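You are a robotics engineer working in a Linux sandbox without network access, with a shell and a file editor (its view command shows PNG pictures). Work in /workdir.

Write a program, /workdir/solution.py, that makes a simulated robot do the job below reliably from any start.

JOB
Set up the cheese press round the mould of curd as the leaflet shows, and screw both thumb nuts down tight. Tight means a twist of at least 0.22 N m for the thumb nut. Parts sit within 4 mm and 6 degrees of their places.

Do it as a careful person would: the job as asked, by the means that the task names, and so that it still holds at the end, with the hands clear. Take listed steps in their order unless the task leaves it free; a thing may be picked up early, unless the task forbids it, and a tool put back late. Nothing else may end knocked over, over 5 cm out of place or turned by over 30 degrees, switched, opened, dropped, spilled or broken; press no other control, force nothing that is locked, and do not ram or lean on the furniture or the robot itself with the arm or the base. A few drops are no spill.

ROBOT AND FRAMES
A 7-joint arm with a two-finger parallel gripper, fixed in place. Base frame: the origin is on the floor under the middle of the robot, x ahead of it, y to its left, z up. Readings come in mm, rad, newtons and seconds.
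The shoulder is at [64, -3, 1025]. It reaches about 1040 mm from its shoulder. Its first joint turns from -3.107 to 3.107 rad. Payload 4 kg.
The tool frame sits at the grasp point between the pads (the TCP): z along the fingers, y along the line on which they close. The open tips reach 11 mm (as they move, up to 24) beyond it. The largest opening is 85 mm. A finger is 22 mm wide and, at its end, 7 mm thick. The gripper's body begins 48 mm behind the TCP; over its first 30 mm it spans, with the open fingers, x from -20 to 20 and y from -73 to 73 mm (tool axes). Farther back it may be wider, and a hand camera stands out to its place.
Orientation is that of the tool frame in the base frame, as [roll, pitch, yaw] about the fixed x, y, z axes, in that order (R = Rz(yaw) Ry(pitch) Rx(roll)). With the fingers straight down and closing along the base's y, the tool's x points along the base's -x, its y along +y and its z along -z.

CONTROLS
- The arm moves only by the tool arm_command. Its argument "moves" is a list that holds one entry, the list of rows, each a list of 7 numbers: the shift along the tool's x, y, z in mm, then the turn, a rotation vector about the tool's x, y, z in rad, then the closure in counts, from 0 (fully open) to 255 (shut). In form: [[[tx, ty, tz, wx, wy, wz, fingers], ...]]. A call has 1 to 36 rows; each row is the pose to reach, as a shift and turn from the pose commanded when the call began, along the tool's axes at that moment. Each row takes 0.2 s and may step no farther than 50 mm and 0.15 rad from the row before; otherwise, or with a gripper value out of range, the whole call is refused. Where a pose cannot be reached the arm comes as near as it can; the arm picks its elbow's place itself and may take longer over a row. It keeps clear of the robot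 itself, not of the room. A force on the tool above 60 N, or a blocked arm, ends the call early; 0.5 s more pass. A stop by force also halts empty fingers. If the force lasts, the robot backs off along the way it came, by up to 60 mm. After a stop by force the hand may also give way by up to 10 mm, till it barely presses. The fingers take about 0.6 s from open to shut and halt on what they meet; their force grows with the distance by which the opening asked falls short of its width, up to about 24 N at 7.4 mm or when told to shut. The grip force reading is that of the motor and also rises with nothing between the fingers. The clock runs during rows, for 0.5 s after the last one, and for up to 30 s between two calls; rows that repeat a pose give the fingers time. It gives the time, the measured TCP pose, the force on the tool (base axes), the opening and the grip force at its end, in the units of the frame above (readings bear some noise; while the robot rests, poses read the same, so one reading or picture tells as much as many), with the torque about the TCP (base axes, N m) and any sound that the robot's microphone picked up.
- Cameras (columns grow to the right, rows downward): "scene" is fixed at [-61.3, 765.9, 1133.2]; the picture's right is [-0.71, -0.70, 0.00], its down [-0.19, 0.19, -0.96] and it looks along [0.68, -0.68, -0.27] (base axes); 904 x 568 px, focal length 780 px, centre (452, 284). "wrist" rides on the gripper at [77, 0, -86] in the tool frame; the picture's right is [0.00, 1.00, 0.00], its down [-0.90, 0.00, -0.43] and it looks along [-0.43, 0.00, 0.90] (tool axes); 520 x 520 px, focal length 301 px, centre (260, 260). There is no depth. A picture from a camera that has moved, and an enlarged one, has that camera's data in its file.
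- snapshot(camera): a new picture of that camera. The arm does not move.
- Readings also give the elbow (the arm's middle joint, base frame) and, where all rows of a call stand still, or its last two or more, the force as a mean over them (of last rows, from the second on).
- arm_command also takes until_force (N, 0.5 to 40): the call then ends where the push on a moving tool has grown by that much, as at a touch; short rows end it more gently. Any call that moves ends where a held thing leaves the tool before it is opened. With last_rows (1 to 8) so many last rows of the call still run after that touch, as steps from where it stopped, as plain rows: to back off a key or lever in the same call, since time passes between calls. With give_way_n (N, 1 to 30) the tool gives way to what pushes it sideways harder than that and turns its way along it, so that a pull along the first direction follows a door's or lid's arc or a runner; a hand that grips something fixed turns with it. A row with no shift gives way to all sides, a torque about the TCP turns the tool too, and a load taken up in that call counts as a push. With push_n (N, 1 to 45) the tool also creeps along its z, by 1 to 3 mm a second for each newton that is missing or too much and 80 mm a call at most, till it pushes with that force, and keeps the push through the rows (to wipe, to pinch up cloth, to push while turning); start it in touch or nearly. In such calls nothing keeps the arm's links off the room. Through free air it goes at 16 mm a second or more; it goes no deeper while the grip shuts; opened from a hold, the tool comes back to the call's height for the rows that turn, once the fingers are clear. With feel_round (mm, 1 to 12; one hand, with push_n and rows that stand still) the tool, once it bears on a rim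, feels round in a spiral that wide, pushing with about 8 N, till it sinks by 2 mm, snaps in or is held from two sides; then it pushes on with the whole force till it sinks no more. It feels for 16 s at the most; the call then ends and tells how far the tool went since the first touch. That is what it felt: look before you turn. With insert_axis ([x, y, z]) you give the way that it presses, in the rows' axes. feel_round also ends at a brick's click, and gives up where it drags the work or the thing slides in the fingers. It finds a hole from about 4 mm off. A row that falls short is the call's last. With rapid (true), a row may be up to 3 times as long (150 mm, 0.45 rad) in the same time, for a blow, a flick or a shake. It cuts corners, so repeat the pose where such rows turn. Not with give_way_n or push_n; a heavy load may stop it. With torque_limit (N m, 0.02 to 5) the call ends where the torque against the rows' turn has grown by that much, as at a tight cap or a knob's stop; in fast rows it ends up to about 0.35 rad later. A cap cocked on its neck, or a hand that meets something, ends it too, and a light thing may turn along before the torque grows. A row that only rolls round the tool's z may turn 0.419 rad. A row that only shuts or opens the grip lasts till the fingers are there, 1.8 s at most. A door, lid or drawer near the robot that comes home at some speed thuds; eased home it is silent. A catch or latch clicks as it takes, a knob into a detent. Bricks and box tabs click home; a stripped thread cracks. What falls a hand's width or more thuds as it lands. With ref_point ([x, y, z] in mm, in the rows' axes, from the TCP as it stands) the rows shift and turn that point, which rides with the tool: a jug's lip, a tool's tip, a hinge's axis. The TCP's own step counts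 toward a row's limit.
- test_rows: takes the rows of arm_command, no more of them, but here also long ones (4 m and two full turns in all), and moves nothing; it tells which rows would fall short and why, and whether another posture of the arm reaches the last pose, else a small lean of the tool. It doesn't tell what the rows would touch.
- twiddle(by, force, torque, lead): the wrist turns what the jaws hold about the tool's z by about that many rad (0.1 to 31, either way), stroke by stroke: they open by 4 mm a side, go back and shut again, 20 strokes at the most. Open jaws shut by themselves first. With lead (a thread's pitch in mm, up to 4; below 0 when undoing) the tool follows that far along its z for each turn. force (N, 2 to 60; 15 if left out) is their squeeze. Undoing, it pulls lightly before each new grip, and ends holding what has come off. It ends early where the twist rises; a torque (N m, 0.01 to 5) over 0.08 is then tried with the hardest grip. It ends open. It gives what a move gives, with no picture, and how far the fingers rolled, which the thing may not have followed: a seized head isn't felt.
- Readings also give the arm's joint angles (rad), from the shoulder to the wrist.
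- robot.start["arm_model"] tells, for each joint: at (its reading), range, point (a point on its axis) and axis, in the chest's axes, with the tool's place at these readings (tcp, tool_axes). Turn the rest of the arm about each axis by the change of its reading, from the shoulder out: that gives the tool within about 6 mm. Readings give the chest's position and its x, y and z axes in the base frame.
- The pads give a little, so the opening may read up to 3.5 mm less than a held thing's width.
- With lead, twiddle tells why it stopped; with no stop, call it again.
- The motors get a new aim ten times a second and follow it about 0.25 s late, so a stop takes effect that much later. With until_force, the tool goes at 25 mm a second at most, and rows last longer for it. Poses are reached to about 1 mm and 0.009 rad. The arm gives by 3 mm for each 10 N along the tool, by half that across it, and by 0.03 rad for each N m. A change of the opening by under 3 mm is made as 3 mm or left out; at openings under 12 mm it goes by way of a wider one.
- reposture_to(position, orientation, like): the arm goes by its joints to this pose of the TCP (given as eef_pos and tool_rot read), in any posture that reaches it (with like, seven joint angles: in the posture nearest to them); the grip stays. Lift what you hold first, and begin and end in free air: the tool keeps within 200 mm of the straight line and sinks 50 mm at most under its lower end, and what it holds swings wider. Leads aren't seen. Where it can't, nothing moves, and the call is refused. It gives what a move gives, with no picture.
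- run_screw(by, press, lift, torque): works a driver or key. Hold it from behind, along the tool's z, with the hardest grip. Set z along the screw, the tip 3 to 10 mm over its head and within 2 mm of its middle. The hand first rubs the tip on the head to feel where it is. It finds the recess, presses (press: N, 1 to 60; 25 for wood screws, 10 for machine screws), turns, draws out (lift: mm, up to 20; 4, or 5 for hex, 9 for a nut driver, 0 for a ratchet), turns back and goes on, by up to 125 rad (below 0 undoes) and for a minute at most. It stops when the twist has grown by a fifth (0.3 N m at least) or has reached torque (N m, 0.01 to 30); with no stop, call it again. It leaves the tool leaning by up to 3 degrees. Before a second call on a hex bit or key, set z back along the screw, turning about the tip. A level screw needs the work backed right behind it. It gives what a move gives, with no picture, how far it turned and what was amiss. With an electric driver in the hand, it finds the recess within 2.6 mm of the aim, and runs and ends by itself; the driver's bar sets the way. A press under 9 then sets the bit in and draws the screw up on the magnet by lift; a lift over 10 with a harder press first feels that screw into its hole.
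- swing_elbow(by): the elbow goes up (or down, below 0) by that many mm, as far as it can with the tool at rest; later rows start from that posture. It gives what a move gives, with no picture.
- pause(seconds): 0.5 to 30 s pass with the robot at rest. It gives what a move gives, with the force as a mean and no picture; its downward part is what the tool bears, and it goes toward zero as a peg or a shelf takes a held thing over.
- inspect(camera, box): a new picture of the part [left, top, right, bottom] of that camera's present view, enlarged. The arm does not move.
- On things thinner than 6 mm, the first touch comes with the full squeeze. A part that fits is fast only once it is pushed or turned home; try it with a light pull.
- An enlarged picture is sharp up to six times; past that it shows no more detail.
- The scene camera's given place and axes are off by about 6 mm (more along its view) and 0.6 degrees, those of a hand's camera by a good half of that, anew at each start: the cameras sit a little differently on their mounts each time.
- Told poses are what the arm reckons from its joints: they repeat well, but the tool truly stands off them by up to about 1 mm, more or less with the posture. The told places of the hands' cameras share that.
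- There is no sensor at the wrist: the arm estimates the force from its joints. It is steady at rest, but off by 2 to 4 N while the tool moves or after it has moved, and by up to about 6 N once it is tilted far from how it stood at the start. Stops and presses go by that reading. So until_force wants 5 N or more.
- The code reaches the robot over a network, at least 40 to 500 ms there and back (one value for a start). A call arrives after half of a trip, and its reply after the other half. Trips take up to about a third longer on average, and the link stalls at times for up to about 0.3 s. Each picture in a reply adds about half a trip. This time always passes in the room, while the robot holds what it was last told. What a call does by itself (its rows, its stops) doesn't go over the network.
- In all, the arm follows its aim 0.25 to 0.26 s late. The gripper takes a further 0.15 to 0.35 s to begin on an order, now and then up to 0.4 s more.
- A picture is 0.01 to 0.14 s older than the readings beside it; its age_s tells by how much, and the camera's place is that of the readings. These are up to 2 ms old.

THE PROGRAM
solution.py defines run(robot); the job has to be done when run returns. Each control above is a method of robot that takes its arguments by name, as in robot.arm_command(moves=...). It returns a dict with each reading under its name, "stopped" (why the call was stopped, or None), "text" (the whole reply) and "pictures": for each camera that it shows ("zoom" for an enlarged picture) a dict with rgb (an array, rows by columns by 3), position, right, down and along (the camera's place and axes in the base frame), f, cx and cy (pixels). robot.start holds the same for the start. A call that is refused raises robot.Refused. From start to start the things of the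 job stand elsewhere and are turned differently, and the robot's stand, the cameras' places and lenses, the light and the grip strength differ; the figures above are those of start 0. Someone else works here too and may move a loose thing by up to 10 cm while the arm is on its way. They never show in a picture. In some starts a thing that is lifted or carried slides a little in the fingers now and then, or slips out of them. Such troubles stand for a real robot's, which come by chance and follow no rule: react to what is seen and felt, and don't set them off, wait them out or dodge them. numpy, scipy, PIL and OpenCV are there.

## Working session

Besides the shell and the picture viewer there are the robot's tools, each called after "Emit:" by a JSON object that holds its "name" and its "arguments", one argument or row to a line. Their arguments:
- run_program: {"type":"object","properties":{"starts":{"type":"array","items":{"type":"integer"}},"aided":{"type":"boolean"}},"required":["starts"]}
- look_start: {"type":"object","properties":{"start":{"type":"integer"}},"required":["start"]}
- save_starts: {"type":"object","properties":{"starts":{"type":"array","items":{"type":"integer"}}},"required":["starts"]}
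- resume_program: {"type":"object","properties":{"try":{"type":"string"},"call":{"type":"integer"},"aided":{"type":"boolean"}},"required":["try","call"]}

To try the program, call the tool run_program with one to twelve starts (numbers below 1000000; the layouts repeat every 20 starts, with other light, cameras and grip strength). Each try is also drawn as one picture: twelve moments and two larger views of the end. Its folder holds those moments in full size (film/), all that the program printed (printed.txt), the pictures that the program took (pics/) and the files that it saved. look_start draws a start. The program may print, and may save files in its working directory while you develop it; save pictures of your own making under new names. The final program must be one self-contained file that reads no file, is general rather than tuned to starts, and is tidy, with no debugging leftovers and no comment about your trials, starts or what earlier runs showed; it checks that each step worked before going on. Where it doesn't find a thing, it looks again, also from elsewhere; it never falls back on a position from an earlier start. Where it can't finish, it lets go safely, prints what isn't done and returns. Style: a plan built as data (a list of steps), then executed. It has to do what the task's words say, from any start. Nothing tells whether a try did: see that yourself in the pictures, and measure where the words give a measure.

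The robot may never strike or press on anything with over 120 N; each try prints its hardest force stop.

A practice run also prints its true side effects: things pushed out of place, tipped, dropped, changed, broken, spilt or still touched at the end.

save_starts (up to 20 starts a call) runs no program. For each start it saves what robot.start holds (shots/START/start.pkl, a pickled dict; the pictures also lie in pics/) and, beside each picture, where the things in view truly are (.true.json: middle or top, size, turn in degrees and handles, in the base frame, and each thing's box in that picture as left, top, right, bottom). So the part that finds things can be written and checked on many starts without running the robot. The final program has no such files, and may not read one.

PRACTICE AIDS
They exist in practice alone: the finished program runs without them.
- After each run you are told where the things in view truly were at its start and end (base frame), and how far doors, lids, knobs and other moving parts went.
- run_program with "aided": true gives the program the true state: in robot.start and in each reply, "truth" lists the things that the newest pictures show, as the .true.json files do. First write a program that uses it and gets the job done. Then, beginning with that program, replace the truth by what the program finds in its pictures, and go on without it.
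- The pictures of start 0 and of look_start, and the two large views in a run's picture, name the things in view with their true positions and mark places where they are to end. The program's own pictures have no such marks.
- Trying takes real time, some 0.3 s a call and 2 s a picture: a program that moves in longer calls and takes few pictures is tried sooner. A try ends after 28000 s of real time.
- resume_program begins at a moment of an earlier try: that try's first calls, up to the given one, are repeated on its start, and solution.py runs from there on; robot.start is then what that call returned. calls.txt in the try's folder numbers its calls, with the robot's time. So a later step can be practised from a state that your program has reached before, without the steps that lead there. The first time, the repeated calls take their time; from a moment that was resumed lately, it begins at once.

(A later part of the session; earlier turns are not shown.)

Emit:
{"name": "run_program", "arguments": {
  "starts": [22,24,25,27,28,29,30,31,32,33,35,36]
}}

```text
start 22: the program ran to its end; ended at 1408 s after 528 calls; force stops 0; side effects: none; picture: runs/022_start22/film.png
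truly, at the start (base frame, mm): cheese press base middle [579.0, 103.0, 848.0], turned -89.0 degrees; gauge post middle [542.0, -239.0, 782.0], turned -110.0 degrees; whey pan middle [621.0, 370.0, 749.0], turned -90.0 degrees; cheese mould middle [431.0, 316.0, 776.0], turned -114.0 degrees; follower disc middle [574.0, -123.0, 753.0], turned -166.0 degrees; pusher block middle [679.0, -165.0, 760.0], turned 4.0 degrees; dark press bar middle [388.0, 112.0, 749.0], turned -92.0 degrees; pale top bar middle [462.0, 100.0, 748.0], turned -90.0 degrees; brass spring seat middle [439.0, -162.0, 745.0], turned -165.0 degrees; coil spring middle [610.0, 277.0, 758.0], turned 179.0 degrees; brass spring seat middle [418.0, -48.0, 745.0], turned -5.0 degrees; coil spring middle [604.0, -301.0, 758.0], turned -175.0 degrees; thumb nut middle [366.0, -113.0, 750.0], turned 124.0 degrees; thumb nut middle [517.0, -296.0, 750.0], turned -30.0 degrees
truly, at the end (base frame, mm): cheese press base middle [579.0, 103.0, 848.0], turned -89.0 degrees; gauge post middle [580.0, 103.0, 916.0], turned -64.0 degrees; whey pan middle [580.0, 103.0, 775.0], turned -44.0 degrees; cheese mould middle [580.0, 104.0, 805.0], turned -66.0 degrees; follower disc middle [581.0, 104.0, 831.0], turned -150.0 degrees; pusher block middle [581.0, 104.0, 846.0], turned 49.0 degrees; dark press bar middle [580.0, 103.0, 875.0], turned 91.0 degrees; pale top bar middle [580.0, 103.0, 938.0], turned -89.0 degrees; brass spring seat middle [579.0, 188.0, 889.0], turned 76.0 degrees; coil spring middle [581.0, 17.0, 911.0], turned 130.0 degrees; brass spring seat middle [581.0, 19.0, 888.0], turned -3.0 degrees; coil spring middle [580.0, 189.0, 912.0], turned -115.0 degrees; thumb nut middle [578.0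, 188.0, 956.0], turned 154.0 degrees; thumb nut middle [581.0, 18.0, 955.0], turned 36.0 degrees; leaflet middle [838.0, 21.0, 873.0], turned -86.0 degrees
truly, parts that move: green mailer right lid wing turns from 90 (shut) to 0 (open) degrees: 0 at the start, 0 to 0 on the way, 0 at the end; green mailer right inner wall turns from 90 (shut) to 0 (open) degrees: 0 at the start, 0 to 0 on the way, 0 at the end; green mailer right back ear turns from 90 (shut) to 0 (open) degrees: 0 at the start, 0 to 0 on the way, 0 at the end
dark bar: the fingers met something at the dark bar
nut 2: the nut 2 was not found
The press is set up and both nuts are tight.

start 24: the program ran to its end; ended at 1483 s after 553 calls; force stops 0; side effects: none; picture: runs/022_start24/film.png
truly, at the start (base frame, mm): cheese press base middle [687.0, 240.0, 848.0], turned -81.0 degrees; gauge post middle [582.0, -74.0, 782.0], turned -125.0 degrees; whey pan middle [717.0, 492.0, 749.0], turned -111.0 degrees; cheese mould middle [530.0, 491.0, 776.0], turned 33.0 degrees; follower disc middle [741.0, 34.0, 753.0], turned -146.0 degrees; pusher block middle [499.0, -127.0, 760.0], turned 31.0 degrees; dark press bar middle [488.0, 278.0, 749.0], turned -96.0 degrees; pale top bar middle [554.0, 242.0, 748.0], turned -91.0 degrees; brass spring seat middle [607.0, 6.0, 745.0], turned -84.0 degrees; coil spring middle [745.0, -100.0, 758.0], turned 73.0 degrees; brass spring seat middle [604.0, -180.0, 745.0], turned -117.0 degrees; coil spring middle [518.0, 112.0, 758.0], turned 91.0 degrees; thumb nut middle [502.0, -55.0, 750.0], turned -112.0 degrees; thumb nut middle [543.0, 29.0, 750.0], turned 94.0 degrees
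truly, at the end (base frame, mm): cheese press base middle [687.0, 240.0, 848.0], turned -81.0 degrees; gauge post middle [687.0, 240.0, 917.0], turned -86.0 degrees; whey pan middle [687.0, 240.0, 775.0], turned -161.0 degrees; cheese mould middle [687.0, 241.0, 805.0], turned 72.0 degrees; follower disc middle [687.0, 241.0, 831.0], turned -133.0 degrees; pusher block middle [687.0, 241.0, 846.0], turned 70.0 degrees; dark press bar middle [687.0, 240.0, 875.0], turned -81.0 degrees; pale top bar middle [687.0, 240.0, 938.0], turned -81.0 degrees; brass spring seat middle [700.0, 156.0, 890.0], turned 29.0 degrees; coil spring middle [673.0, 324.0, 911.0], turned 121.0 degrees; brass spring seat middle [673.0, 324.0, 888.0], turned -64.0 degrees; coil spring middle [701.0, 157.0, 912.0], turned 131.0 degrees; thumb nut middle [674.0, 324.0, 955.0], turned -74.0 degrees; thumb nut middle [700.0, 156.0, 956.0], turned 128.0 degrees
truly, parts that move: green mailer right lid wing turns from 90 (shut) to 0 (open) degrees: 0 at the start, 0 to 0 on the way, 0 at the end; green mailer tuck flap turns from 90 (shut) to 0 (open) degrees: -0 at the start, -0 to -0 on the way, -0 at the end
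seat 1: the part slipped out of the fingers
spring 1: the part slipped out of the fingers
The press is set up and both nuts are tight.

start 25: the program ran to its end; ended at 450 s after 260 calls; force stops 0; side effects: press pusher on the floor; picture: runs/022_start25/film.png
truly, at the start (base frame, mm): cheese press base middle [647.0, 268.0, 848.0], turned -104.0 degrees; gauge post middle [584.0, 10.0, 782.0], turned -119.0 degrees; whey pan middle [691.0, 490.0, 749.0], turned -100.0 degrees; cheese mould middle [506.0, 500.0, 776.0], turned 148.0 degrees; follower disc middle [712.0, -136.0, 753.0], turned 172.0 degrees; pusher block middle [539.0, -162.0, 760.0], turned -108.0 degrees; dark press bar middle [441.0, 224.0, 749.0], turned 93.0 degrees; pale top bar middle [512.0, 250.0, 748.0], turned -90.0 degrees; brass spring seat middle [425.0, 57.0, 745.0], turned 88.0 degrees; coil spring middle [737.0, 4.0, 758.0], turned 18.0 degrees; brass spring seat middle [699.0, 78.0, 745.0], turned -135.0 degrees; coil spring middle [489.0, 62.0, 758.0], turned 170.0 degrees; thumb nut middle [527.0, -16.0, 750.0], turned -36.0 degrees; thumb nut middle [638.0, 42.0, 750.0], turned 69.0 degrees
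truly, at the end (base frame, mm): cheese press base middle [647.0, 268.0, 848.0], turned -104.0 degrees; gauge post middle [584.0, 10.0, 782.0], turned -119.0 degrees; whey pan middle [648.0, 269.0, 775.0], turned 152.0 degrees; cheese mould middle [648.0, 268.0, 806.0], turned -166.0 degrees; follower disc middle [648.0, 268.0, 832.0], turned 158.0 degrees; pusher block middle [500.0, -22.0, 20.0], turned -90.0 degrees; dark press bar middle [441.0, 224.0, 749.0], turned 93.0 degrees; pale top bar middle [512.0, 250.0, 748.0], turned -90.0 degrees; brass spring seat middle [425.0, 57.0, 745.0], turned 88.0 degrees; coil spring middle [737.0, 4.0, 758.0], turned 18.0 degrees; brass spring seat middle [699.0, 78.0, 745.0], turned -135.0 degrees; coil spring middle [489.0, 62.0, 758.0], turned 170.0 degrees; thumb nut middle [527.0, -16.0, 750.0], turned -36.0 degrees; thumb nut middle [638.0, 42.0, 750.0], turned 69.0 degrees; leaflet middle [476.0, -465.0, 873.0], turned 90.0 degrees; green mailer right lid wing middle [704.0, -343.0, 741.0], turned to 0.0 degrees (shut 90.0, open 0.0)
truly, parts that move: green mailer tuck flap turns from 90 (shut) to 0 (open) degrees: -0 at the start, -0 to -0 on the way, -0 at the end; green mailer right lid wing turns from 90 (shut) to 0 (open) degrees: 0 at the start, 0 to 0 on the way, 0 at the end
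follower: the follower is not where it was seen
block: the arm stopped: stopped in row 4: the held thing left the tool; the commanded pose is now the measured one
block: the part slipped out of the fingers
block: the block was not found
block: the block was not found
block: the block was not found
Not done: block, dark bar, post, seat 1, seat 2, spring 1, spring 2, pale bar, nut 1, nut 2, tightening of the nuts

start 27: the program ran to its end; ended at 1567 s after 696 calls; force stops 0; side effects: none; picture: runs/022_start27/film.png
truly, at the start (base frame, mm): cheese press base middle [663.0, 281.0, 848.0], turned -93.0 degrees; gauge post middle [696.0, 55.0, 782.0], turned -63.0 degrees; whey pan middle [703.0, 514.0, 749.0], turned -25.0 degrees; cheese mould middle [482.0, 444.0, 776.0], turned -7.0 degrees; follower disc middle [738.0, -34.0, 753.0], turned -64.0 degrees; pusher block middle [526.0, -67.0, 760.0], turned -126.0 degrees; dark press bar middle [419.0, 222.0, 749.0], turned -92.0 degrees; pale top bar middle [507.0, 189.0, 748.0], turned -92.0 degrees; brass spring seat middle [645.0, -144.0, 745.0], turned -66.0 degrees; coil spring middle [633.0, 20.0, 758.0], turned 9.0 degrees; brass spring seat middle [776.0, 160.0, 745.0], turned -7.0 degrees; coil spring middle [698.0, 122.0, 758.0], turned 48.0 degrees; thumb nut middle [581.0, 107.0, 750.0], turned 60.0 degrees; thumb nut middle [448.0, 27.0, 750.0], turned 140.0 degrees
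truly, at the end (base frame, mm): cheese press base middle [662.0, 282.0, 848.0], turned -92.0 degrees; gauge post middle [662.0, 283.0, 917.0], turned -36.0 degrees; whey pan middle [662.0, 282.0, 775.0], turned -88.0 degrees; cheese mould middle [663.0, 282.0, 805.0], turned 53.0 degrees; follower disc middle [663.0, 282.0, 831.0], turned -73.0 degrees; pusher block middle [663.0, 283.0, 846.0], turned -83.0 degrees; dark press bar middle [662.0, 282.0, 875.0], turned -92.0 degrees; pale top bar middle [662.0, 282.0, 938.0], turned -92.0 degrees; brass spring seat middle [665.0, 367.0, 888.0], turned -8.0 degrees; coil spring middle [664.0, 367.0, 911.0], turned 20.0 degrees; brass spring seat middle [659.0, 197.0, 890.0], turned -11.0 degrees; coil spring middle [659.0, 198.0, 912.0], turned 6.0 degrees; thumb nut middle [659.0, 197.0, 956.0], turned -166.0 degrees; thumb nut middle [665.0, 367.0, 955.0], turned -52.0 degrees; leaflet middle [924.0, 266.0, 873.0], turned -92.0 degrees
truly, parts that move: green mailer tuck flap turns from 90 (shut) to 0 (open) degrees: -0 at the start, -0 to -0 on the way, -0 at the end; green mailer right lid wing turns from 90 (shut) to 0 (open) degrees: 0 at the start, 0 to 0 on the way, 0 at the end
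pale bar: the part slipped out of the fingers
tightening of the nuts: a nut is not on its rod
tightening of the nuts: a nut is not on its rod
tightening of the nuts: the fingers met something at a nut
tightening of the nuts: the fingers met something at a nut
tightening of the nuts: a nut is not on its rod
Not done: tightening of the nuts

start 28: the program ran to its end; ended at 352 s after 161 calls; force stops 0; side effects: none; picture: runs/022_start28/film.png
truly, at the start (base frame, mm): cheese press base middle [631.0, 236.0, 848.0], turned -95.0 degrees; gauge post middle [588.0, -45.0, 782.0], turned -78.0 degrees; whey pan middle [696.0, 484.0, 749.0], turned -99.0 degrees; cheese mould middle [538.0, 460.0, 776.0], turned 153.0 degrees; follower disc middle [713.0, -28.0, 753.0], turned -137.0 degrees; pusher block middle [689.0, -142.0, 760.0], turned -5.0 degrees; dark press bar middle [434.0, 315.0, 749.0], turned -90.0 degrees; pale top bar middle [503.0, 249.0, 748.0], turned -88.0 degrees; brass spring seat middle [852.0, 39.0, 745.0], turned -19.0 degrees; coil spring middle [687.0, 386.0, 758.0], turned 55.0 degrees; brass spring seat middle [562.0, 26.0, 745.0], turned -75.0 degrees; coil spring middle [436.0, -15.0, 758.0], turned 117.0 degrees; thumb nut middle [442.0, 136.0, 750.0], turned -162.0 degrees; thumb nut middle [513.0, -63.0, 750.0], turned -43.0 degrees; salve tin middle [830.0, -145.0, 749.0], turned 90.0 degrees; green mailer right lid wing middle [704.0, -343.0, 741.0], turned to 0.0 degrees (shut 90.0, open 0.0)
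truly, at the end (base frame, mm): cheese press base middle [631.0, 236.0, 848.0], turned -95.0 degrees; gauge post middle [588.0, -45.0, 782.0], turned -78.0 degrees; whey pan middle [696.0, 484.0, 749.0], turned -99.0 degrees; cheese mould middle [538.0, 460.0, 776.0], turned 153.0 degrees; follower disc middle [713.0, -28.0, 753.0], turned -137.0 degrees; pusher block middle [689.0, -142.0, 760.0], turned -5.0 degrees; dark press bar middle [434.0, 315.0, 749.0], turned -90.0 degrees; pale top bar middle [503.0, 249.0, 748.0], turned -88.0 degrees; brass spring seat middle [852.0, 39.0, 745.0], turned -19.0 degrees; coil spring middle [687.0, 386.0, 758.0], turned 55.0 degrees; brass spring seat middle [562.0, 26.0, 745.0], turned -75.0 degrees; coil spring middle [436.0, -15.0, 758.0], turned 117.0 degrees; thumb nut middle [442.0, 136.0, 750.0], turned -162.0 degrees; thumb nut middle [513.0, -63.0, 750.0], turned -43.0 degrees; leaflet middle [476.0, -465.0, 873.0], turned 90.0 degrees; green mailer right lid wing middle [704.0, -343.0, 741.0], turned to 0.0 degrees (shut 90.0, open 0.0)
truly, parts that move: green mailer right lid wing turns from 90 (shut) to 0 (open) degrees: 0 at the start, 0 to 0 on the way, 0 at the end; green mailer tuck flap turns from 90 (shut) to 0 (open) degrees: -0 at the start, -0 to -0 on the way, -0 at the end
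pan: the pan cannot be reached
pan: the pan cannot be reached
pan: the pan cannot be reached
pan: the pan cannot be reached
pan: the pan cannot be reached
Not done: pan, mould, follower, block, dark bar, post, seat 1, seat 2, spring 1, spring 2, pale bar, nut 1, nut 2, tightening of the nuts

start 29: the program ran to its end; ended at 1297 s after 515 calls; force stops 0; side effects: none; picture: runs/022_start29/film.png
truly, at the start (base frame, mm): cheese press base middle [644.0, 116.0, 848.0], turned -98.0 degrees; gauge post middle [635.0, -182.0, 782.0], turned -57.0 degrees; whey pan middle [665.0, 350.0, 749.0], turned -95.0 degrees; cheese mould middle [509.0, 348.0, 776.0], turned -153.0 degrees; follower disc middle [668.0, -283.0, 753.0], turned -125.0 degrees; pusher block middle [550.0, -163.0, 760.0], turned 55.0 degrees; dark press bar middle [442.0, 109.0, 749.0], turned -92.0 degrees; pale top bar middle [512.0, 66.0, 748.0], turned -93.0 degrees; brass spring seat middle [623.0, -102.0, 745.0], turned -147.0 degrees; coil spring middle [421.0, -81.0, 758.0], turned 75.0 degrees; brass spring seat middle [575.0, -46.0, 745.0], turned 83.0 degrees; coil spring middle [465.0, -77.0, 758.0], turned 125.0 degrees; thumb nut middle [702.0, -83.0, 750.0], turned -43.0 degrees; thumb nut middle [837.0, -132.0, 750.0], turned -120.0 degrees
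truly, at the end (base frame, mm): cheese press base middle [644.0, 116.0, 848.0], turned -98.0 degrees; gauge post middle [644.0, 117.0, 916.0], turned -35.0 degrees; whey pan middle [644.0, 117.0, 775.0], turned -59.0 degrees; cheese mould middle [644.0, 117.0, 805.0], turned -115.0 degrees; follower disc middle [645.0, 117.0, 831.0], turned -103.0 degrees; pusher block middle [645.0, 117.0, 846.0], turned 107.0 degrees; dark press bar middle [644.0, 116.0, 875.0], turned -98.0 degrees; pale top bar middle [643.0, 117.0, 938.0], turned -98.0 degrees; brass spring seat middle [657.0, 200.0, 888.0], turned 86.0 degrees; coil spring middle [656.0, 201.0, 911.0], turned 112.0 degrees; brass spring seat middle [632.0, 33.0, 890.0], turned 31.0 degrees; coil spring middle [633.0, 33.0, 912.0], turned 134.0 degrees; thumb nut middle [632.0, 32.0, 956.0], turned -45.0 degrees; thumb nut middle [656.0, 201.0, 955.0], turned -82.0 degrees; leaflet middle [890.0, 136.0, 873.0], turned -90.0 degrees
truly, parts that move: green mailer right lid wing turns from 90 (shut) to 0 (open) degrees: 0 at the start, 0 to 0 on the way, 0 at the end
The press is set up and both nuts are tight.

start 30: the program ran to its end; ended at 1412 s after 501 calls; force stops 0; side effects: none; picture: runs/022_start30/film.png
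truly, at the start (base frame, mm): cheese press base middle [590.0, 100.0, 848.0], turned -90.0 degrees; gauge post middle [610.0, -227.0, 782.0], turned -97.0 degrees; whey pan middle [656.0, 363.0, 749.0], turned -64.0 degrees; cheese mould middle [462.0, 345.0, 776.0], turned 70.0 degrees; follower disc middle [686.0, -98.0, 753.0], turned -156.0 degrees; pusher block middle [404.0, -247.0, 760.0], turned -147.0 degrees; dark press bar middle [389.0, 149.0, 749.0], turned -87.0 degrees; pale top bar middle [447.0, 164.0, 748.0], turned -90.0 degrees; brass spring seat middle [533.0, -322.0, 745.0], turned -33.0 degrees; coil spring middle [714.0, 6.0, 758.0], turned -99.0 degrees; brass spring seat middle [424.0, -99.0, 745.0], turned -2.0 degrees; coil spring middle [555.0, -37.0, 758.0], turned 93.0 degrees; thumb nut middle [474.0, -193.0, 750.0], turned -170.0 degrees; thumb nut middle [704.0, -221.0, 750.0], turned -127.0 degrees
truly, at the end (base frame, mm): cheese press base middle [590.0, 100.0, 848.0], turned -90.0 degrees; gauge post middle [590.0, 101.0, 917.0], turned -64.0 degrees; whey pan middle [591.0, 100.0, 775.0], turned 25.0 degrees; cheese mould middle [591.0, 100.0, 805.0], turned 115.0 degrees; follower disc middle [591.0, 100.0, 831.0], turned -126.0 degrees; pusher block middle [591.0, 101.0, 846.0], turned -112.0 degrees; dark press bar middle [591.0, 100.0, 875.0], turned 90.0 degrees; pale top bar middle [590.0, 101.0, 938.0], turned -90.0 degrees; brass spring seat middle [590.0, 184.0, 888.0], turned -18.0 degrees; coil spring middle [591.0, 186.0, 911.0], turned -139.0 degrees; brass spring seat middle [590.0, 16.0, 890.0], turned -4.0 degrees; coil spring middle [590.0, 15.0, 912.0], turned 171.0 degrees; thumb nut middle [590.0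, 15.0, 956.0], turned -138.0 degrees; thumb nut middle [590.0, 185.0, 955.0], turned -40.0 degrees; leaflet middle [873.0, 131.0, 873.0], turned -88.0 degrees
truly, parts that move: green mailer right lid wing turns from 90 (shut) to 0 (open) degrees: 0 at the start, 0 to 0 on the way, 0 at the end; green mailer right inner wall turns from 90 (shut) to 0 (open) degrees: 0 at the start, 0 to 0 on the way, 0 at the end
seat 1: the seat is not where it was seen
The press is set up and both nuts are tight.

start 31: the program ran to its end; ended at 1171 s after 499 calls; force stops 0; side effects: none; picture: runs/022_start31/film.png
truly, at the start (base frame, mm): cheese press base middle [642.0, 148.0, 848.0], turned -103.0 degrees; gauge post middle [578.0, -166.0, 782.0], turned -116.0 degrees; whey pan middle [775.0, 396.0, 749.0], turned -163.0 degrees; cheese mould middle [499.0, 400.0, 776.0], turned -150.0 degrees; follower disc middle [697.0, -55.0, 753.0], turned 171.0 degrees; pusher block middle [696.0, -155.0, 760.0], turned -160.0 degrees; dark press bar middle [432.0, 138.0, 749.0], turned 88.0 degrees; pale top bar middle [494.0, 154.0, 748.0], turned -94.0 degrees; brass spring seat middle [619.0, -30.0, 745.0], turned 79.0 degrees; coil spring middle [456.0, -20.0, 758.0], turned -103.0 degrees; brass spring seat middle [490.0, -160.0, 745.0], turned 162.0 degrees; coil spring middle [612.0, -110.0, 758.0], turned 45.0 degrees; thumb nut middle [522.0, -66.0, 750.0], turned 134.0 degrees; thumb nut middle [685.0, -258.0, 750.0], turned 108.0 degrees
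truly, at the end (base frame, mm): cheese press base middle [642.0, 148.0, 848.0], turned -103.0 degrees; gauge post middle [642.0, 148.0, 916.0], turned -84.0 degrees; whey pan middle [642.0, 148.0, 775.0], turned 132.0 degrees; cheese mould middle [642.0, 148.0, 805.0], turned -118.0 degrees; follower disc middle [643.0, 148.0, 831.0], turned 158.0 degrees; pusher block middle [642.0, 149.0, 846.0], turned -158.0 degrees; dark press bar middle [642.0, 147.0, 875.0], turned 78.0 degrees; pale top bar middle [641.0, 148.0, 938.0], turned -103.0 degrees; brass spring seat middle [623.0, 65.0, 890.0], turned 95.0 degrees; coil spring middle [660.0, 230.0, 911.0], turned -90.0 degrees; brass spring seat middle [660.0, 230.0, 888.0], turned 104.0 degrees; coil spring middle [622.0, 64.0, 912.0], turned 78.0 degrees; thumb nut middle [623.0, 65.0, 956.0], turned 152.0 degrees; thumb nut middle [660.0, 231.0, 955.0], turned -168.0 degrees
truly, parts that move: green mailer right lid wing turns from 90 (shut) to 0 (open) degrees: 0 at the start, 0 to 0 on the way, 0 at the end
The press is set up and both nuts are tight.

start 32: the program ran to its end; ended at 1181 s after 493 calls; force stops 0; side effects: none; picture: runs/022_start32/film.png
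truly, at the start (base frame, mm): cheese press base middle [613.0, 117.0, 848.0], turned -83.0 degrees; gauge post middle [515.0, -160.0, 782.0], turned -105.0 degrees; whey pan middle [637.0, 318.0, 749.0], turned -86.0 degrees; cheese mould middle [487.0, 346.0, 776.0], turned -71.0 degrees; follower disc middle [631.0, -126.0, 753.0], turned 18.0 degrees; pusher block middle [462.0, -131.0, 760.0], turned -20.0 degrees; dark press bar middle [378.0, 27.0, 749.0], turned -85.0 degrees; pale top bar middle [448.0, 148.0, 748.0], turned 86.0 degrees; brass spring seat middle [547.0, -76.0, 745.0], turned -165.0 degrees; coil spring middle [447.0, -17.0, 758.0], turned 6.0 degrees; brass spring seat middle [657.0, -227.0, 745.0], turned -154.0 degrees; coil spring middle [515.0, -285.0, 758.0], turned 101.0 degrees; thumb nut middle [421.0, -240.0, 750.0], turned -72.0 degrees; thumb nut middle [446.0, -65.0, 750.0], turned -78.0 degrees
truly, at the end (base frame, mm): cheese press base middle [613.0, 117.0, 848.0], turned -84.0 degrees; gauge post middle [614.0, 118.0, 916.0], turned -84.0 degrees; whey pan middle [614.0, 118.0, 775.0], turned 162.0 degrees; cheese mould middle [615.0, 118.0, 805.0], turned -20.0 degrees; follower disc middle [614.0, 118.0, 831.0], turned 39.0 degrees; pusher block middle [614.0, 118.0, 846.0], turned 17.0 degrees; dark press bar middle [614.0, 118.0, 875.0], turned -84.0 degrees; pale top bar middle [614.0, 117.0, 938.0], turned 96.0 degrees; brass spring seat middle [623.0, 34.0, 888.0], turned -159.0 degrees; coil spring middle [624.0, 34.0, 911.0], turned 112.0 degrees; brass spring seat middle [603.0, 202.0, 890.0], turned 42.0 degrees; coil spring middle [605.0, 203.0, 912.0], turned 165.0 degrees; thumb nut middle [604.0,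 202.0, 956.0], turned -19.0 degrees; thumb nut middle [623.0, 33.0, 955.0], turned -8.0 degrees; leaflet middle [838.0, 143.0, 873.0], turned -89.0 degrees
truly, parts that move: green mailer right lid wing turns from 90 (shut) to 0 (open) degrees: 0 at the start, 0 to 0 on the way, 0 at the end
seat 2: the part slipped out of the fingers
The press is set up and both nuts are tight.

start 33: the program ran to its end; ended at 969 s after 527 calls; force stops 0; side effects: none; picture: runs/022_start33/film.png
truly, at the start (base frame, mm): cheese press base middle [591.0, 245.0, 848.0], turned -79.0 degrees; gauge post middle [552.0, -85.0, 782.0], turned -105.0 degrees; whey pan middle [599.0, 536.0, 749.0], turned 157.0 degrees; cheese mould middle [426.0, 530.0, 776.0], turned -136.0 degrees; follower disc middle [502.0, 48.0, 753.0], turned 14.0 degrees; pusher block middle [705.0, 22.0, 760.0], turned 170.0 degrees; dark press bar middle [503.0, 414.0, 749.0], turned 179.0 degrees; pale top bar middle [415.0, 255.0, 748.0], turned -63.0 degrees; brass spring seat middle [597.0, 9.0, 745.0], turned 12.0 degrees; coil spring middle [642.0, 70.0, 758.0], turned -131.0 degrees; brass spring seat middle [650.0, -108.0, 745.0], turned 120.0 degrees; coil spring middle [432.0, -83.0, 758.0], turned -55.0 degrees; thumb nut middle [490.0, -42.0, 750.0], turned 70.0 degrees; thumb nut middle [401.0, 80.0, 750.0], turned 46.0 degrees
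truly, at the end (base frame, mm): cheese press base middle [591.0, 245.0, 848.0], turned -79.0 degrees; gauge post middle [591.0, 245.0, 917.0], turned -78.0 degrees; whey pan middle [592.0, 246.0, 775.0], turned -82.0 degrees; cheese mould middle [592.0, 246.0, 806.0], turned -103.0 degrees; follower disc middle [592.0, 245.0, 832.0], turned 25.0 degrees; pusher block middle [591.0, 245.0, 847.0], turned 179.0 degrees; dark press bar middle [591.0, 245.0, 876.0], turned -79.0 degrees; pale top bar middle [591.0, 246.0, 939.0], turned -78.0 degrees; brass spring seat middle [608.0, 162.0, 890.0], turned 25.0 degrees; coil spring middle [609.0, 163.0, 913.0], turned -116.0 degrees; brass spring seat middle [574.0, 329.0, 890.0], turned -168.0 degrees; coil spring middle [576.0, 330.0, 913.0], turned 4.0 degrees; thumb nut middle [574.0, 328.0, 957.0], turned -167.0 degrees; thumb nut middle [608.0, 162.0, 964.0], turned 43.0 degrees; salve tin middle [780.0, -145.0, 749.0], turned 90.0 degrees; green mailer right lid wing middle [654.0, -343.0, 741.0], turned to 0.0 degrees (shut 90.0, open 0.0)
truly, parts that move: green mailer tuck flap turns from 90 (shut) to 0 (open) degrees: -0 at the start, -0 to -0 on the way, -0 at the end; green mailer right lid wing turns from 90 (shut) to 0 (open) degrees: 0 at the start, 0 to 0 on the way, 0 at the end
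pan: the part slipped out of the fingers
pan: the pan is not where it was seen
nut 2: the arm stopped: stopped in row 11: the held thing left the tool; the commanded pose is now the measured one
nut 2: the part slipped out of the fingers
nut 2: the nut 2 was not found
nut 2: the nut 2 did not stay in its place
nut 2: the nut 2 was not found
Not done: nut 2, tightening of the nuts

start 35: the program ran to its end; ended at 1212 s after 493 calls; force stops 0; side effects: none; picture: runs/022_start35/film.png
truly, at the start (base frame, mm): cheese press base middle [609.0, 291.0, 848.0], turned -87.0 degrees; gauge post middle [482.0, 1.0, 782.0], turned -97.0 degrees; whey pan middle [636.0, 511.0, 749.0], turned -101.0 degrees; cheese mould middle [440.0, 546.0, 776.0], turned 158.0 degrees; follower disc middle [630.0, 82.0, 753.0], turned -39.0 degrees; pusher block middle [804.0, 27.0, 760.0], turned -74.0 degrees; dark press bar middle [399.0, 308.0, 749.0], turned -92.0 degrees; pale top bar middle [470.0, 341.0, 748.0], turned -96.0 degrees; brass spring seat middle [335.0, 374.0, 745.0], turned -58.0 degrees; coil spring middle [476.0, 176.0, 758.0], turned 57.0 degrees; brass spring seat middle [569.0, -74.0, 745.0], turned 127.0 degrees; coil spring middle [420.0, 51.0, 758.0], turned -73.0 degrees; thumb nut middle [501.0, 127.0, 750.0], turned -174.0 degrees; thumb nut middle [399.0, -78.0, 750.0], turned 10.0 degrees; leaflet middle [852.0, 310.0, 873.0], turned -81.0 degrees
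truly, at the end (base frame, mm): cheese press base middle [609.0, 291.0, 848.0], turned -87.0 degrees; gauge post middle [609.0, 291.0, 917.0], turned -64.0 degrees; whey pan middle [609.0, 292.0, 775.0], turned -111.0 degrees; cheese mould middle [609.0, 292.0, 805.0], turned -152.0 degrees; follower disc middle [609.0, 292.0, 831.0], turned -51.0 degrees; pusher block middle [609.0, 292.0, 846.0], turned -71.0 degrees; dark press bar middle [610.0, 291.0, 875.0], turned -87.0 degrees; pale top bar middle [609.0, 291.0, 938.0], turned -86.0 degrees; brass spring seat middle [604.0, 376.0, 889.0], turned -175.0 degrees; coil spring middle [615.0, 207.0, 911.0], turned 55.0 degrees; brass spring seat middle [614.0, 207.0, 889.0], turned -96.0 degrees; coil spring middle [605.0, 377.0, 912.0], turned -129.0 degrees; thumb nut middle [614.0, 206.0, 955.0], turned -91.0 degrees; thumb nut middle [604.0, 376.0, 956.0], turned -61.0 degrees; leaflet middle [852.0, 310.0, 873.0], turned -81.0 degrees
truly, parts that move: green mailer tuck flap turns from 90 (shut) to 0 (open) degrees: -0 at the start, -0 to -0 on the way, -0 at the end; green mailer right lid wing turns from 90 (shut) to 0 (open) degrees: 0 at the start, 0 to 0 on the way, 0 at the end; green mailer right back ear turns from 90 (shut) to 0 (open) degrees: 0 at the start, 0 to 0 on the way, 0 at the end
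spring 1: the spring is not where it was seen
The press is set up and both nuts are tight.

start 36: the program ran to its end; ended at 428 s after 243 calls; force stops 0; side effects: none; picture: runs/022_start36/film.png
truly, at the start (base frame, mm): cheese press base middle [590.0, 200.0, 848.0], turned -90.0 degrees; gauge post middle [575.0, -114.0, 782.0], turned -66.0 degrees; whey pan middle [609.0, 429.0, 749.0], turned 33.0 degrees; cheese mould middle [426.0, 488.0, 776.0], turned -92.0 degrees; follower disc middle [678.0, -27.0, 753.0], turned -84.0 degrees; pusher block middle [765.0, -118.0, 760.0], turned 150.0 degrees; dark press bar middle [378.0, 206.0, 749.0], turned -92.0 degrees; pale top bar middle [450.0, 298.0, 748.0], turned -95.0 degrees; brass spring seat middle [570.0, 41.0, 745.0], turned 104.0 degrees; coil spring middle [452.0, 136.0, 758.0], turned -104.0 degrees; brass spring seat middle [474.0, 17.0, 745.0], turned 2.0 degrees; coil spring middle [434.0, -122.0, 758.0], turned 85.0 degrees; thumb nut middle [403.0, 25.0, 750.0], turned 122.0 degrees; thumb nut middle [422.0, -192.0, 750.0], turned -164.0 degrees; leaflet middle [864.0, 276.0, 873.0], turned -90.0 degrees
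truly, at the end (base frame, mm): cheese press base middle [590.0, 200.0, 848.0], turned -90.0 degrees; gauge post middle [575.0, -114.0, 782.0], turned -66.0 degrees; whey pan middle [590.0, 201.0, 775.0], turned 64.0 degrees; cheese mould middle [590.0, 201.0, 806.0], turned -62.0 degrees; follower disc middle [591.0, 201.0, 832.0], turned -84.0 degrees; pusher block middle [832.0, -187.0, 760.0], turned -99.0 degrees; dark press bar middle [378.0, 206.0, 749.0], turned -92.0 degrees; pale top bar middle [450.0, 298.0, 748.0], turned -95.0 degrees; brass spring seat middle [570.0, 41.0, 745.0], turned 104.0 degrees; coil spring middle [452.0, 136.0, 758.0], turned -104.0 degrees; brass spring seat middle [474.0, 17.0, 745.0], turned 2.0 degrees; coil spring middle [434.0, -122.0, 758.0], turned 85.0 degrees; thumb nut middle [403.0, 25.0, 750.0], turned 122.0 degrees; thumb nut middle [422.0, -192.0, 750.0], turned -164.0 degrees; salve tin middle [780.0, -195.0, 749.0], turned 90.0 degrees; green mailer right lid wing middle [654.0, -393.0, 741.0], turned to 0.0 degrees (shut 90.0, open 0.0)
truly, parts that move: green mailer tuck flap turns from 90 (shut) to 0 (open) degrees: -0 at the start, -0 to -0 on the way, -0 at the end; green mailer right lid wing turns from 90 (shut) to 0 (open) degrees: 0 at the start, 0 to 0 on the way, 0 at the end; green mailer right back ear turns from 90 (shut) to 0 (open) degrees: 0 at the start, 0 to 0 on the way, 0 at the end; green mailer right inner wall turns from 90 (shut) to 0 (open) degrees: 0 at the start, 0 to 0 on the way, 0 at the end
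block: the part slipped out of the fingers
block: the block was not found
block: the block was not found
block: the block is not where it was seen
block: the block was not found
Not done: block, dark bar, post, seat 1, seat 2, spring 1, spring 2, pale bar, nut 1, nut 2, tightening of the nuts
```

```bash
cd /workdir/dev; python3 sm.py 022 | cut -c1-175
```

```text
022_start22 blocked {'spring 2': 1, 'pale bar': 1} repost 8 tw 15.0 15.0 15.0 15.0 13.1T 7.0T 0.0T 0.0T
  c144 dark bar: TROUBLE pick the fingers met something at the dark bar
  c169 dark bar: survey 8 clutter 1628 missing ['nut']
  c312 spring 2: fit#77 put spring moved [1.0 0.5 5.0] deg [ 0.5 -1.9 -0.0] 0.64/0.63/0.38 
  c368 nut 2: TROUBLE put the nut 2 was not found
  c399 nut 2: survey 1 clutter 1628 missing []
  end 1406.9s c528 real 1761
022_start24 blocked {} repost 9 tw 15.0 15.0 15.0 15.0 11.8T 6.2T 0.1T 0.0T
  c63 pan: set down at [677.3 473.1 740.0]
  c221 seat 1: stop stopped in row 7: the held thing left the tool; the commanded pose is  [602.8, -2.8, 922.8] F [-0.2, 1.8, -1.3] w 0.0
  c221 seat 1: SOUND heard: thud
  c221 seat 1: TROUBLE insert the part slipped out of the fingers
  c244 seat 1: survey 7 clutter 1345 missing []
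  c299 spring 1: stop stopped in row 6: the held thing left the tool; the commanded pose is  [517.3, 110.5, 917.1] F [0.5, -0.1, 0.3] w 0.0
  c299 spring 1: TROUBLE insert the part slipped out of the fingers
  c329 spring 1: survey 5 clutter 1345 missing []
  end 1482.7s c553 real 1826
022_start25 blocked {} repost 7 tw 
  c62 pan: set down at [652.6 509.9 740.0]
  c118 follower: fit#17 confirm follower moved [-1.6  2.0  0.0] deg [0.0 0.0 0.0] 0.00/0.09/0.28 
  c118 follower: TROUBLE pick the follower is not where it was seen
  c142 follower: survey 11 clutter 1723 missing []
  c177 block: stop stopped in row 4: the held thing left the tool; the commanded pose is  [557.2, -89.0, 1044.5] F [-1.7, -1.1, 0.0] w 28.1
  c177 block: SOUND heard: thud
  c177 block: TROUBLE insert the arm stopped: stopped in row 4: the held thing left the tool; the commanded pose is now the measured one
  c177 block: set down at [ 538.6 -162.4  740.0]
  c178 block: SOUND heard: thud
  c178 block: TROUBLE set_down the part slipped out of the fingers
  c207 block: survey 9 clutter 1723 missing ['block']
  c207 block: TROUBLE put the block was not found
  c230 block: survey 9 clutter 1723 missing ['block']
  c230 block: TROUBLE put the block was not found
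  c260 block: survey 9 clutter 1723 missing ['block']
  c260 block: TROUBLE put the block was not found
  end 450.3s c260 real 556
022_start27 blocked {} repost 15 tw 15.0 15.0 15.0 15.0 12.2T 6.2T 0.0T 0.0T 0.0T 0.0T 0.0T
  c63 pan: set down at [665.1 493.1 740.0]
  c186 dark bar: fit#39 follow_press base moved [-4.5  0.0  0.0] deg [ 0.0  0.0 -0.0] 0.77/0.24/0.15 
  c209 post: fit#46 follow_press base moved [-3.1  0.0  0.0] deg [ 0.0  0.0 -0.0] 0.72/0.35/0.15 
  c231 seat 1: fit#54 put seat moved [-0.9 -0.7 -4.8] deg [ 1.7 -0.3 -0.0] 0.67/0.61/0.38 
  c253 seat 2: fit#60 follow_press base moved [-4.8  0.6  0.0] deg [0.0 0.0 0.1] 0.78/0.27/0.16 
  c253 seat 2: fit#61 put seat moved [ 2.2 -1.6  4.7] deg [ 0.0  0.6 -0.0] 0.58/0.51/0.45 
  c288 spring 2: fit#71 measure_hold spring moved [-3.2  1.4  4.5] deg [-0.3  1.1  0.2] 0.55/0.54/0.38 
  c306 pale bar: stop stopped in row 10: the held thing left the tool; the commanded pose is [508.1, 185.8, 990.9] F [0.8, -0.6, -0.9] w 0.0
  c306 pale bar: SOUND heard: thud
  c306 pale bar: TROUBLE insert the part slipped out of the fingers
  c330 pale bar: survey 3 clutter 1373 missing []
  c478 tightening of the nuts: fit#127 follow_press base moved [-5.3 -0.1  0.0] deg [0.0 0.0 0.1] 0.74/0.26/0.16 
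  c482 tightening of the nuts: TROUBLE tighten a nut is not on its rod
  c512 tightening of the nuts: survey 0 clutter 1372 missing []
  c545 tightening of the nuts: fit#139 follow_press base moved [-5.3  0.1  0.0] deg [0.0 0.0 0.0] 0.75/0.27/0.16 
  c549 tightening of the nuts: TROUBLE tighten a nut is not on its rod
  c572 tightening of the nuts: survey 0 clutter 1372 missing []
  c575 tightening of the nuts: fit#143 follow_press base moved [-4.6 -0.1  0.0] deg [0.0 0.0 0.1] 0.76/0.26/0.15 
  c596 tightening of the nuts: TROUBLE tighten the fingers met something at a nut
  c627 tightening of the nuts: survey 0 clutter 1372 missing []
  c630 tightening of the nuts: fit#151 follow_press base moved [-4.7  0.1  0.0] deg [0.0 0.0 0.0] 0.74/0.26/0.16 
  c651 tightening of the nuts: TROUBLE tighten the fingers met something at a nut
  c674 tightening of the nuts: survey 0 clutter 1372 missing []
  c677 tightening of the nuts: fit#159 follow_press base moved [-4.6  0.0  0.0] deg [0.0 0.0 0.2] 0.76/0.25/0.16 
  c696 tightening of the nuts: TROUBLE tighten a nut is not on its rod
  end 1566.8s c696 real 1945
022_start28 blocked {} repost 11 tw 
  c52 pan: TROUBLE put the pan cannot be reached
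  c75 pan: TROUBLE put the pan cannot be reached
  c106 pan: TROUBLE put the pan cannot be reached
  c130 pan: TROUBLE put the pan cannot be reached
  c161 pan: TROUBLE put the pan cannot be reached
  end 351.4s c161 real 476
022_start29 blocked {'seat 1': 1, 'pale bar': 8} repost 3 tw 15.0 15.0 15.0 15.0 13.2T 9.4T 0.0T 0.4T
  end 1296.4s c515 real 1845
022_start30 blocked {'seat 1': 1, 'pale bar': 1} repost 7 tw 15.0 15.0 15.0 15.0 12.7T 6.7T 0.0T 0.0T
  c196 seat 1: fit#47 confirm seat moved [0.4 3.6 0.0] deg [0.0 0.0 0.0] 0.05/0.01/0.53 
  c196 seat 1: TROUBLE pick the seat is not where it was seen
  c221 seat 1: survey 7 clutter 1440 missing []
  end 1410.8s c501 real 1771
022_start31 blocked {'seat 1': 1, 'pale bar': 4} repost 2 tw 15.0 15.0 15.0 15.0 12.6T 6.9T 0.0T 0.0T
  c60 pan: set down at [736.3 376.5 740.0]
  c69 pan: fit#2 confirm pan moved [-4.1 -3.7  0.0] deg [0.0 0.0 0.0] 0.80/0.70/0.48 
  c349 pale bar: fit#103 follow_press base moved [-0.0 -2.6  0.0] deg [0.0 0.0 0.1] 0.82/0.44/0.15 
  end 1170.6s c499 real 1652
022_start32 blocked {'seat 2': 1} repost 4 tw 15.0 15.0 15.0 15.0 13.3T 6.1T 0.0T 0.0T
  c222 seat 2: stop stopped in row 4: the held thing left the tool; the commanded pose is  [639.0, -156.2, 1020.2] F [-0.7, -0.1, 0.0] w 0.0
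  c222 seat 2: SOUND heard: thud
  c222 seat 2: TROUBLE insert the part slipped out of the fingers
  c246 seat 2: survey 6 clutter 1420 missing []
  end 1180.4s c493 real 1715
022_start33 blocked {'pale bar': 2} repost 12 tw 
  c64 pan: stop stopped in row 6: the held thing left the tool; the commanded pose is  [546.5, 505.4, 909.7] F [0.0, -2.0, -1.6] w 0.0
  c64 pan: TROUBLE insert the part slipped out of the fingers
  c94 pan: fit#3 confirm pan moved [3.1 4.0 0.0] deg [0.0 0.0 0.0] 0.00/0.63/0.30 
  c94 pan: TROUBLE pick the pan is not where it was seen
  c161 mould: fit#13 measure_hold mould moved [-0.5  2.1  4.2] deg [-0.7 -0.0  0.0] 0.78/0.43/0.32 
  c428 nut 2: stop stopped in row 11: the held thing left the tool; the commanded pose is [491.2, -42.4, 1017.0] F [0.8, -1.6, -2.3] w 23.9
  c428 nut 2: SOUND heard: thud
  c428 nut 2: TROUBLE insert the arm stopped: stopped in row 11: the held thing left the tool; the commanded pose is now the measured one
  c428 nut 2: set down at [491.9 -42.5 740.0]
  c429 nut 2: TROUBLE set_down the part slipped out of the fingers
  c452 nut 2: survey 0 clutter 1734 missing ['nut']
  c452 nut 2: TROUBLE put the nut 2 was not found
  c482 nut 2: survey 1 clutter 1734 missing []
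  c489 nut 2: fit#108 confirm nut moved [ 2.8 -0.6  0.0] deg [0.0 0.0 0.0] 0.50/0.58/0.55 
  c496 nut 2: fit#109 measure_hold nut moved [-5.4  0.5  5.2] deg [ 0.0 -1.0 -0.0] 0.60/0.54/0.55 
  c503 nut 2: fit#113 put nut moved [ -0.9  -1.2 -10.2] deg [ 0.9  0.2 -0.0] 0.67/0.69/0.54 
  c503 nut 2: TROUBLE put the nut 2 did not stay in its place
  c527 nut 2: survey 0 clutter 1734 missing ['nut']
  c527 nut 2: TROUBLE put the nut 2 was not found
  end 968.1s c527 real 969
022_start35 blocked {'nut 2': 1} repost 7 tw 15.0 15.0 15.0 15.0 13.0T 6.2T 0.0T 0.0T
  c242 spring 1: fit#61 confirm spring moved [3.8 3.8 0.0] deg [0.0 0.0 0.0] 0.02/0.92/0.39 
  c242 spring 1: TROUBLE pick the spring is not where it was seen
  c266 spring 1: survey 5 clutter 1636 missing []
  end 1211.6s c493 real 1680
022_start36 blocked {} repost 9 tw 
  c129 block: stop stopped in row 8: the held thing left the tool; the commanded pose is  [761.0, -117.4, 973.8] F [-0.1, -0.9, -0.7] w 0.0
  c129 block: SOUND heard: thud
  c129 block: TROUBLE insert the part slipped out of the fingers
  c152 block: survey 9 clutter 1117 missing ['block']
  c152 block: TROUBLE put the block was not found
  c182 block: survey 9 clutter 1117 missing ['block']
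  c182 block: TROUBLE put the block was not found
  c205 block: survey 10 clutter 1092 missing []
  c209 block: fit#23 confirm block moved [ 2.7 -0.6  0.0] deg [0.0 0.0 0.0] 0.50/0.17/0.47 
  c212 block: fit#24 confirm block moved [ 2.9 -0.2  0.0] deg [0.0 0.0 0.0] 0.39/0.09/0.46 
  c212 block: TROUBLE pick the block is not where it was seen
  c243 block: survey 9 clutter 1092 missing ['block']
  c243 block: TROUBLE put the block was not found
  end 427.5s c243 real 533
```

```bash
cd /workdir; sed -n 1,40p dev/showfit.py; ls runs/022_start33/pics | wc -l; ls runs/022_start33/pics | tail -5; python3 dev/showfit.py 4 380 022_start33:108,109,113 022_start36:23,24 022_start27:127,127r,39
```

```text
import sys; sys.path.insert(0,'/workdir/dev')
from core import *
def rec_view(r):
    rgb=cv2.imdecode(r['jpg'],1); R=r['cam'][1]
    pic=dict(rgb=rgb,f=r['f'],cx=r['c'][0],cy=r['c'][1],position=r['cam'][0],right=R[:,0],down=R[:,1],along=R[:,2])
    return View(pic,Pose(*r['tool']),r['w'],HERE)
def TT(l): return [Thing(k,Pose(p,R)) for k,p,R in l]
def load(run): return pickle.load(open(f'/workdir/runs/{run}/log.pkl','rb'))
if __name__=='__main__':
    ims=[]; w=int(sys.argv[2])
    for a in sys.argv[3:]:
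        run,ns=a.split(':'); L=load(run)
        for n in ns.split(','):
            raw=n.endswith('r'); n=int(n.rstrip('r'))
            r=L['fits'][n]; v=rec_view(r)
            ims.append(overlay(v,[] if raw else TT(r['after']),TT(r['others']),text=f"{run} {n} {r['step']}"))
    sheet(ims,'/workdir/v/f.png',int(sys.argv[1]),w)
318
570_zoom.png
572_zoom.json
572_zoom.png
574_zoom.json
574_zoom.png
```

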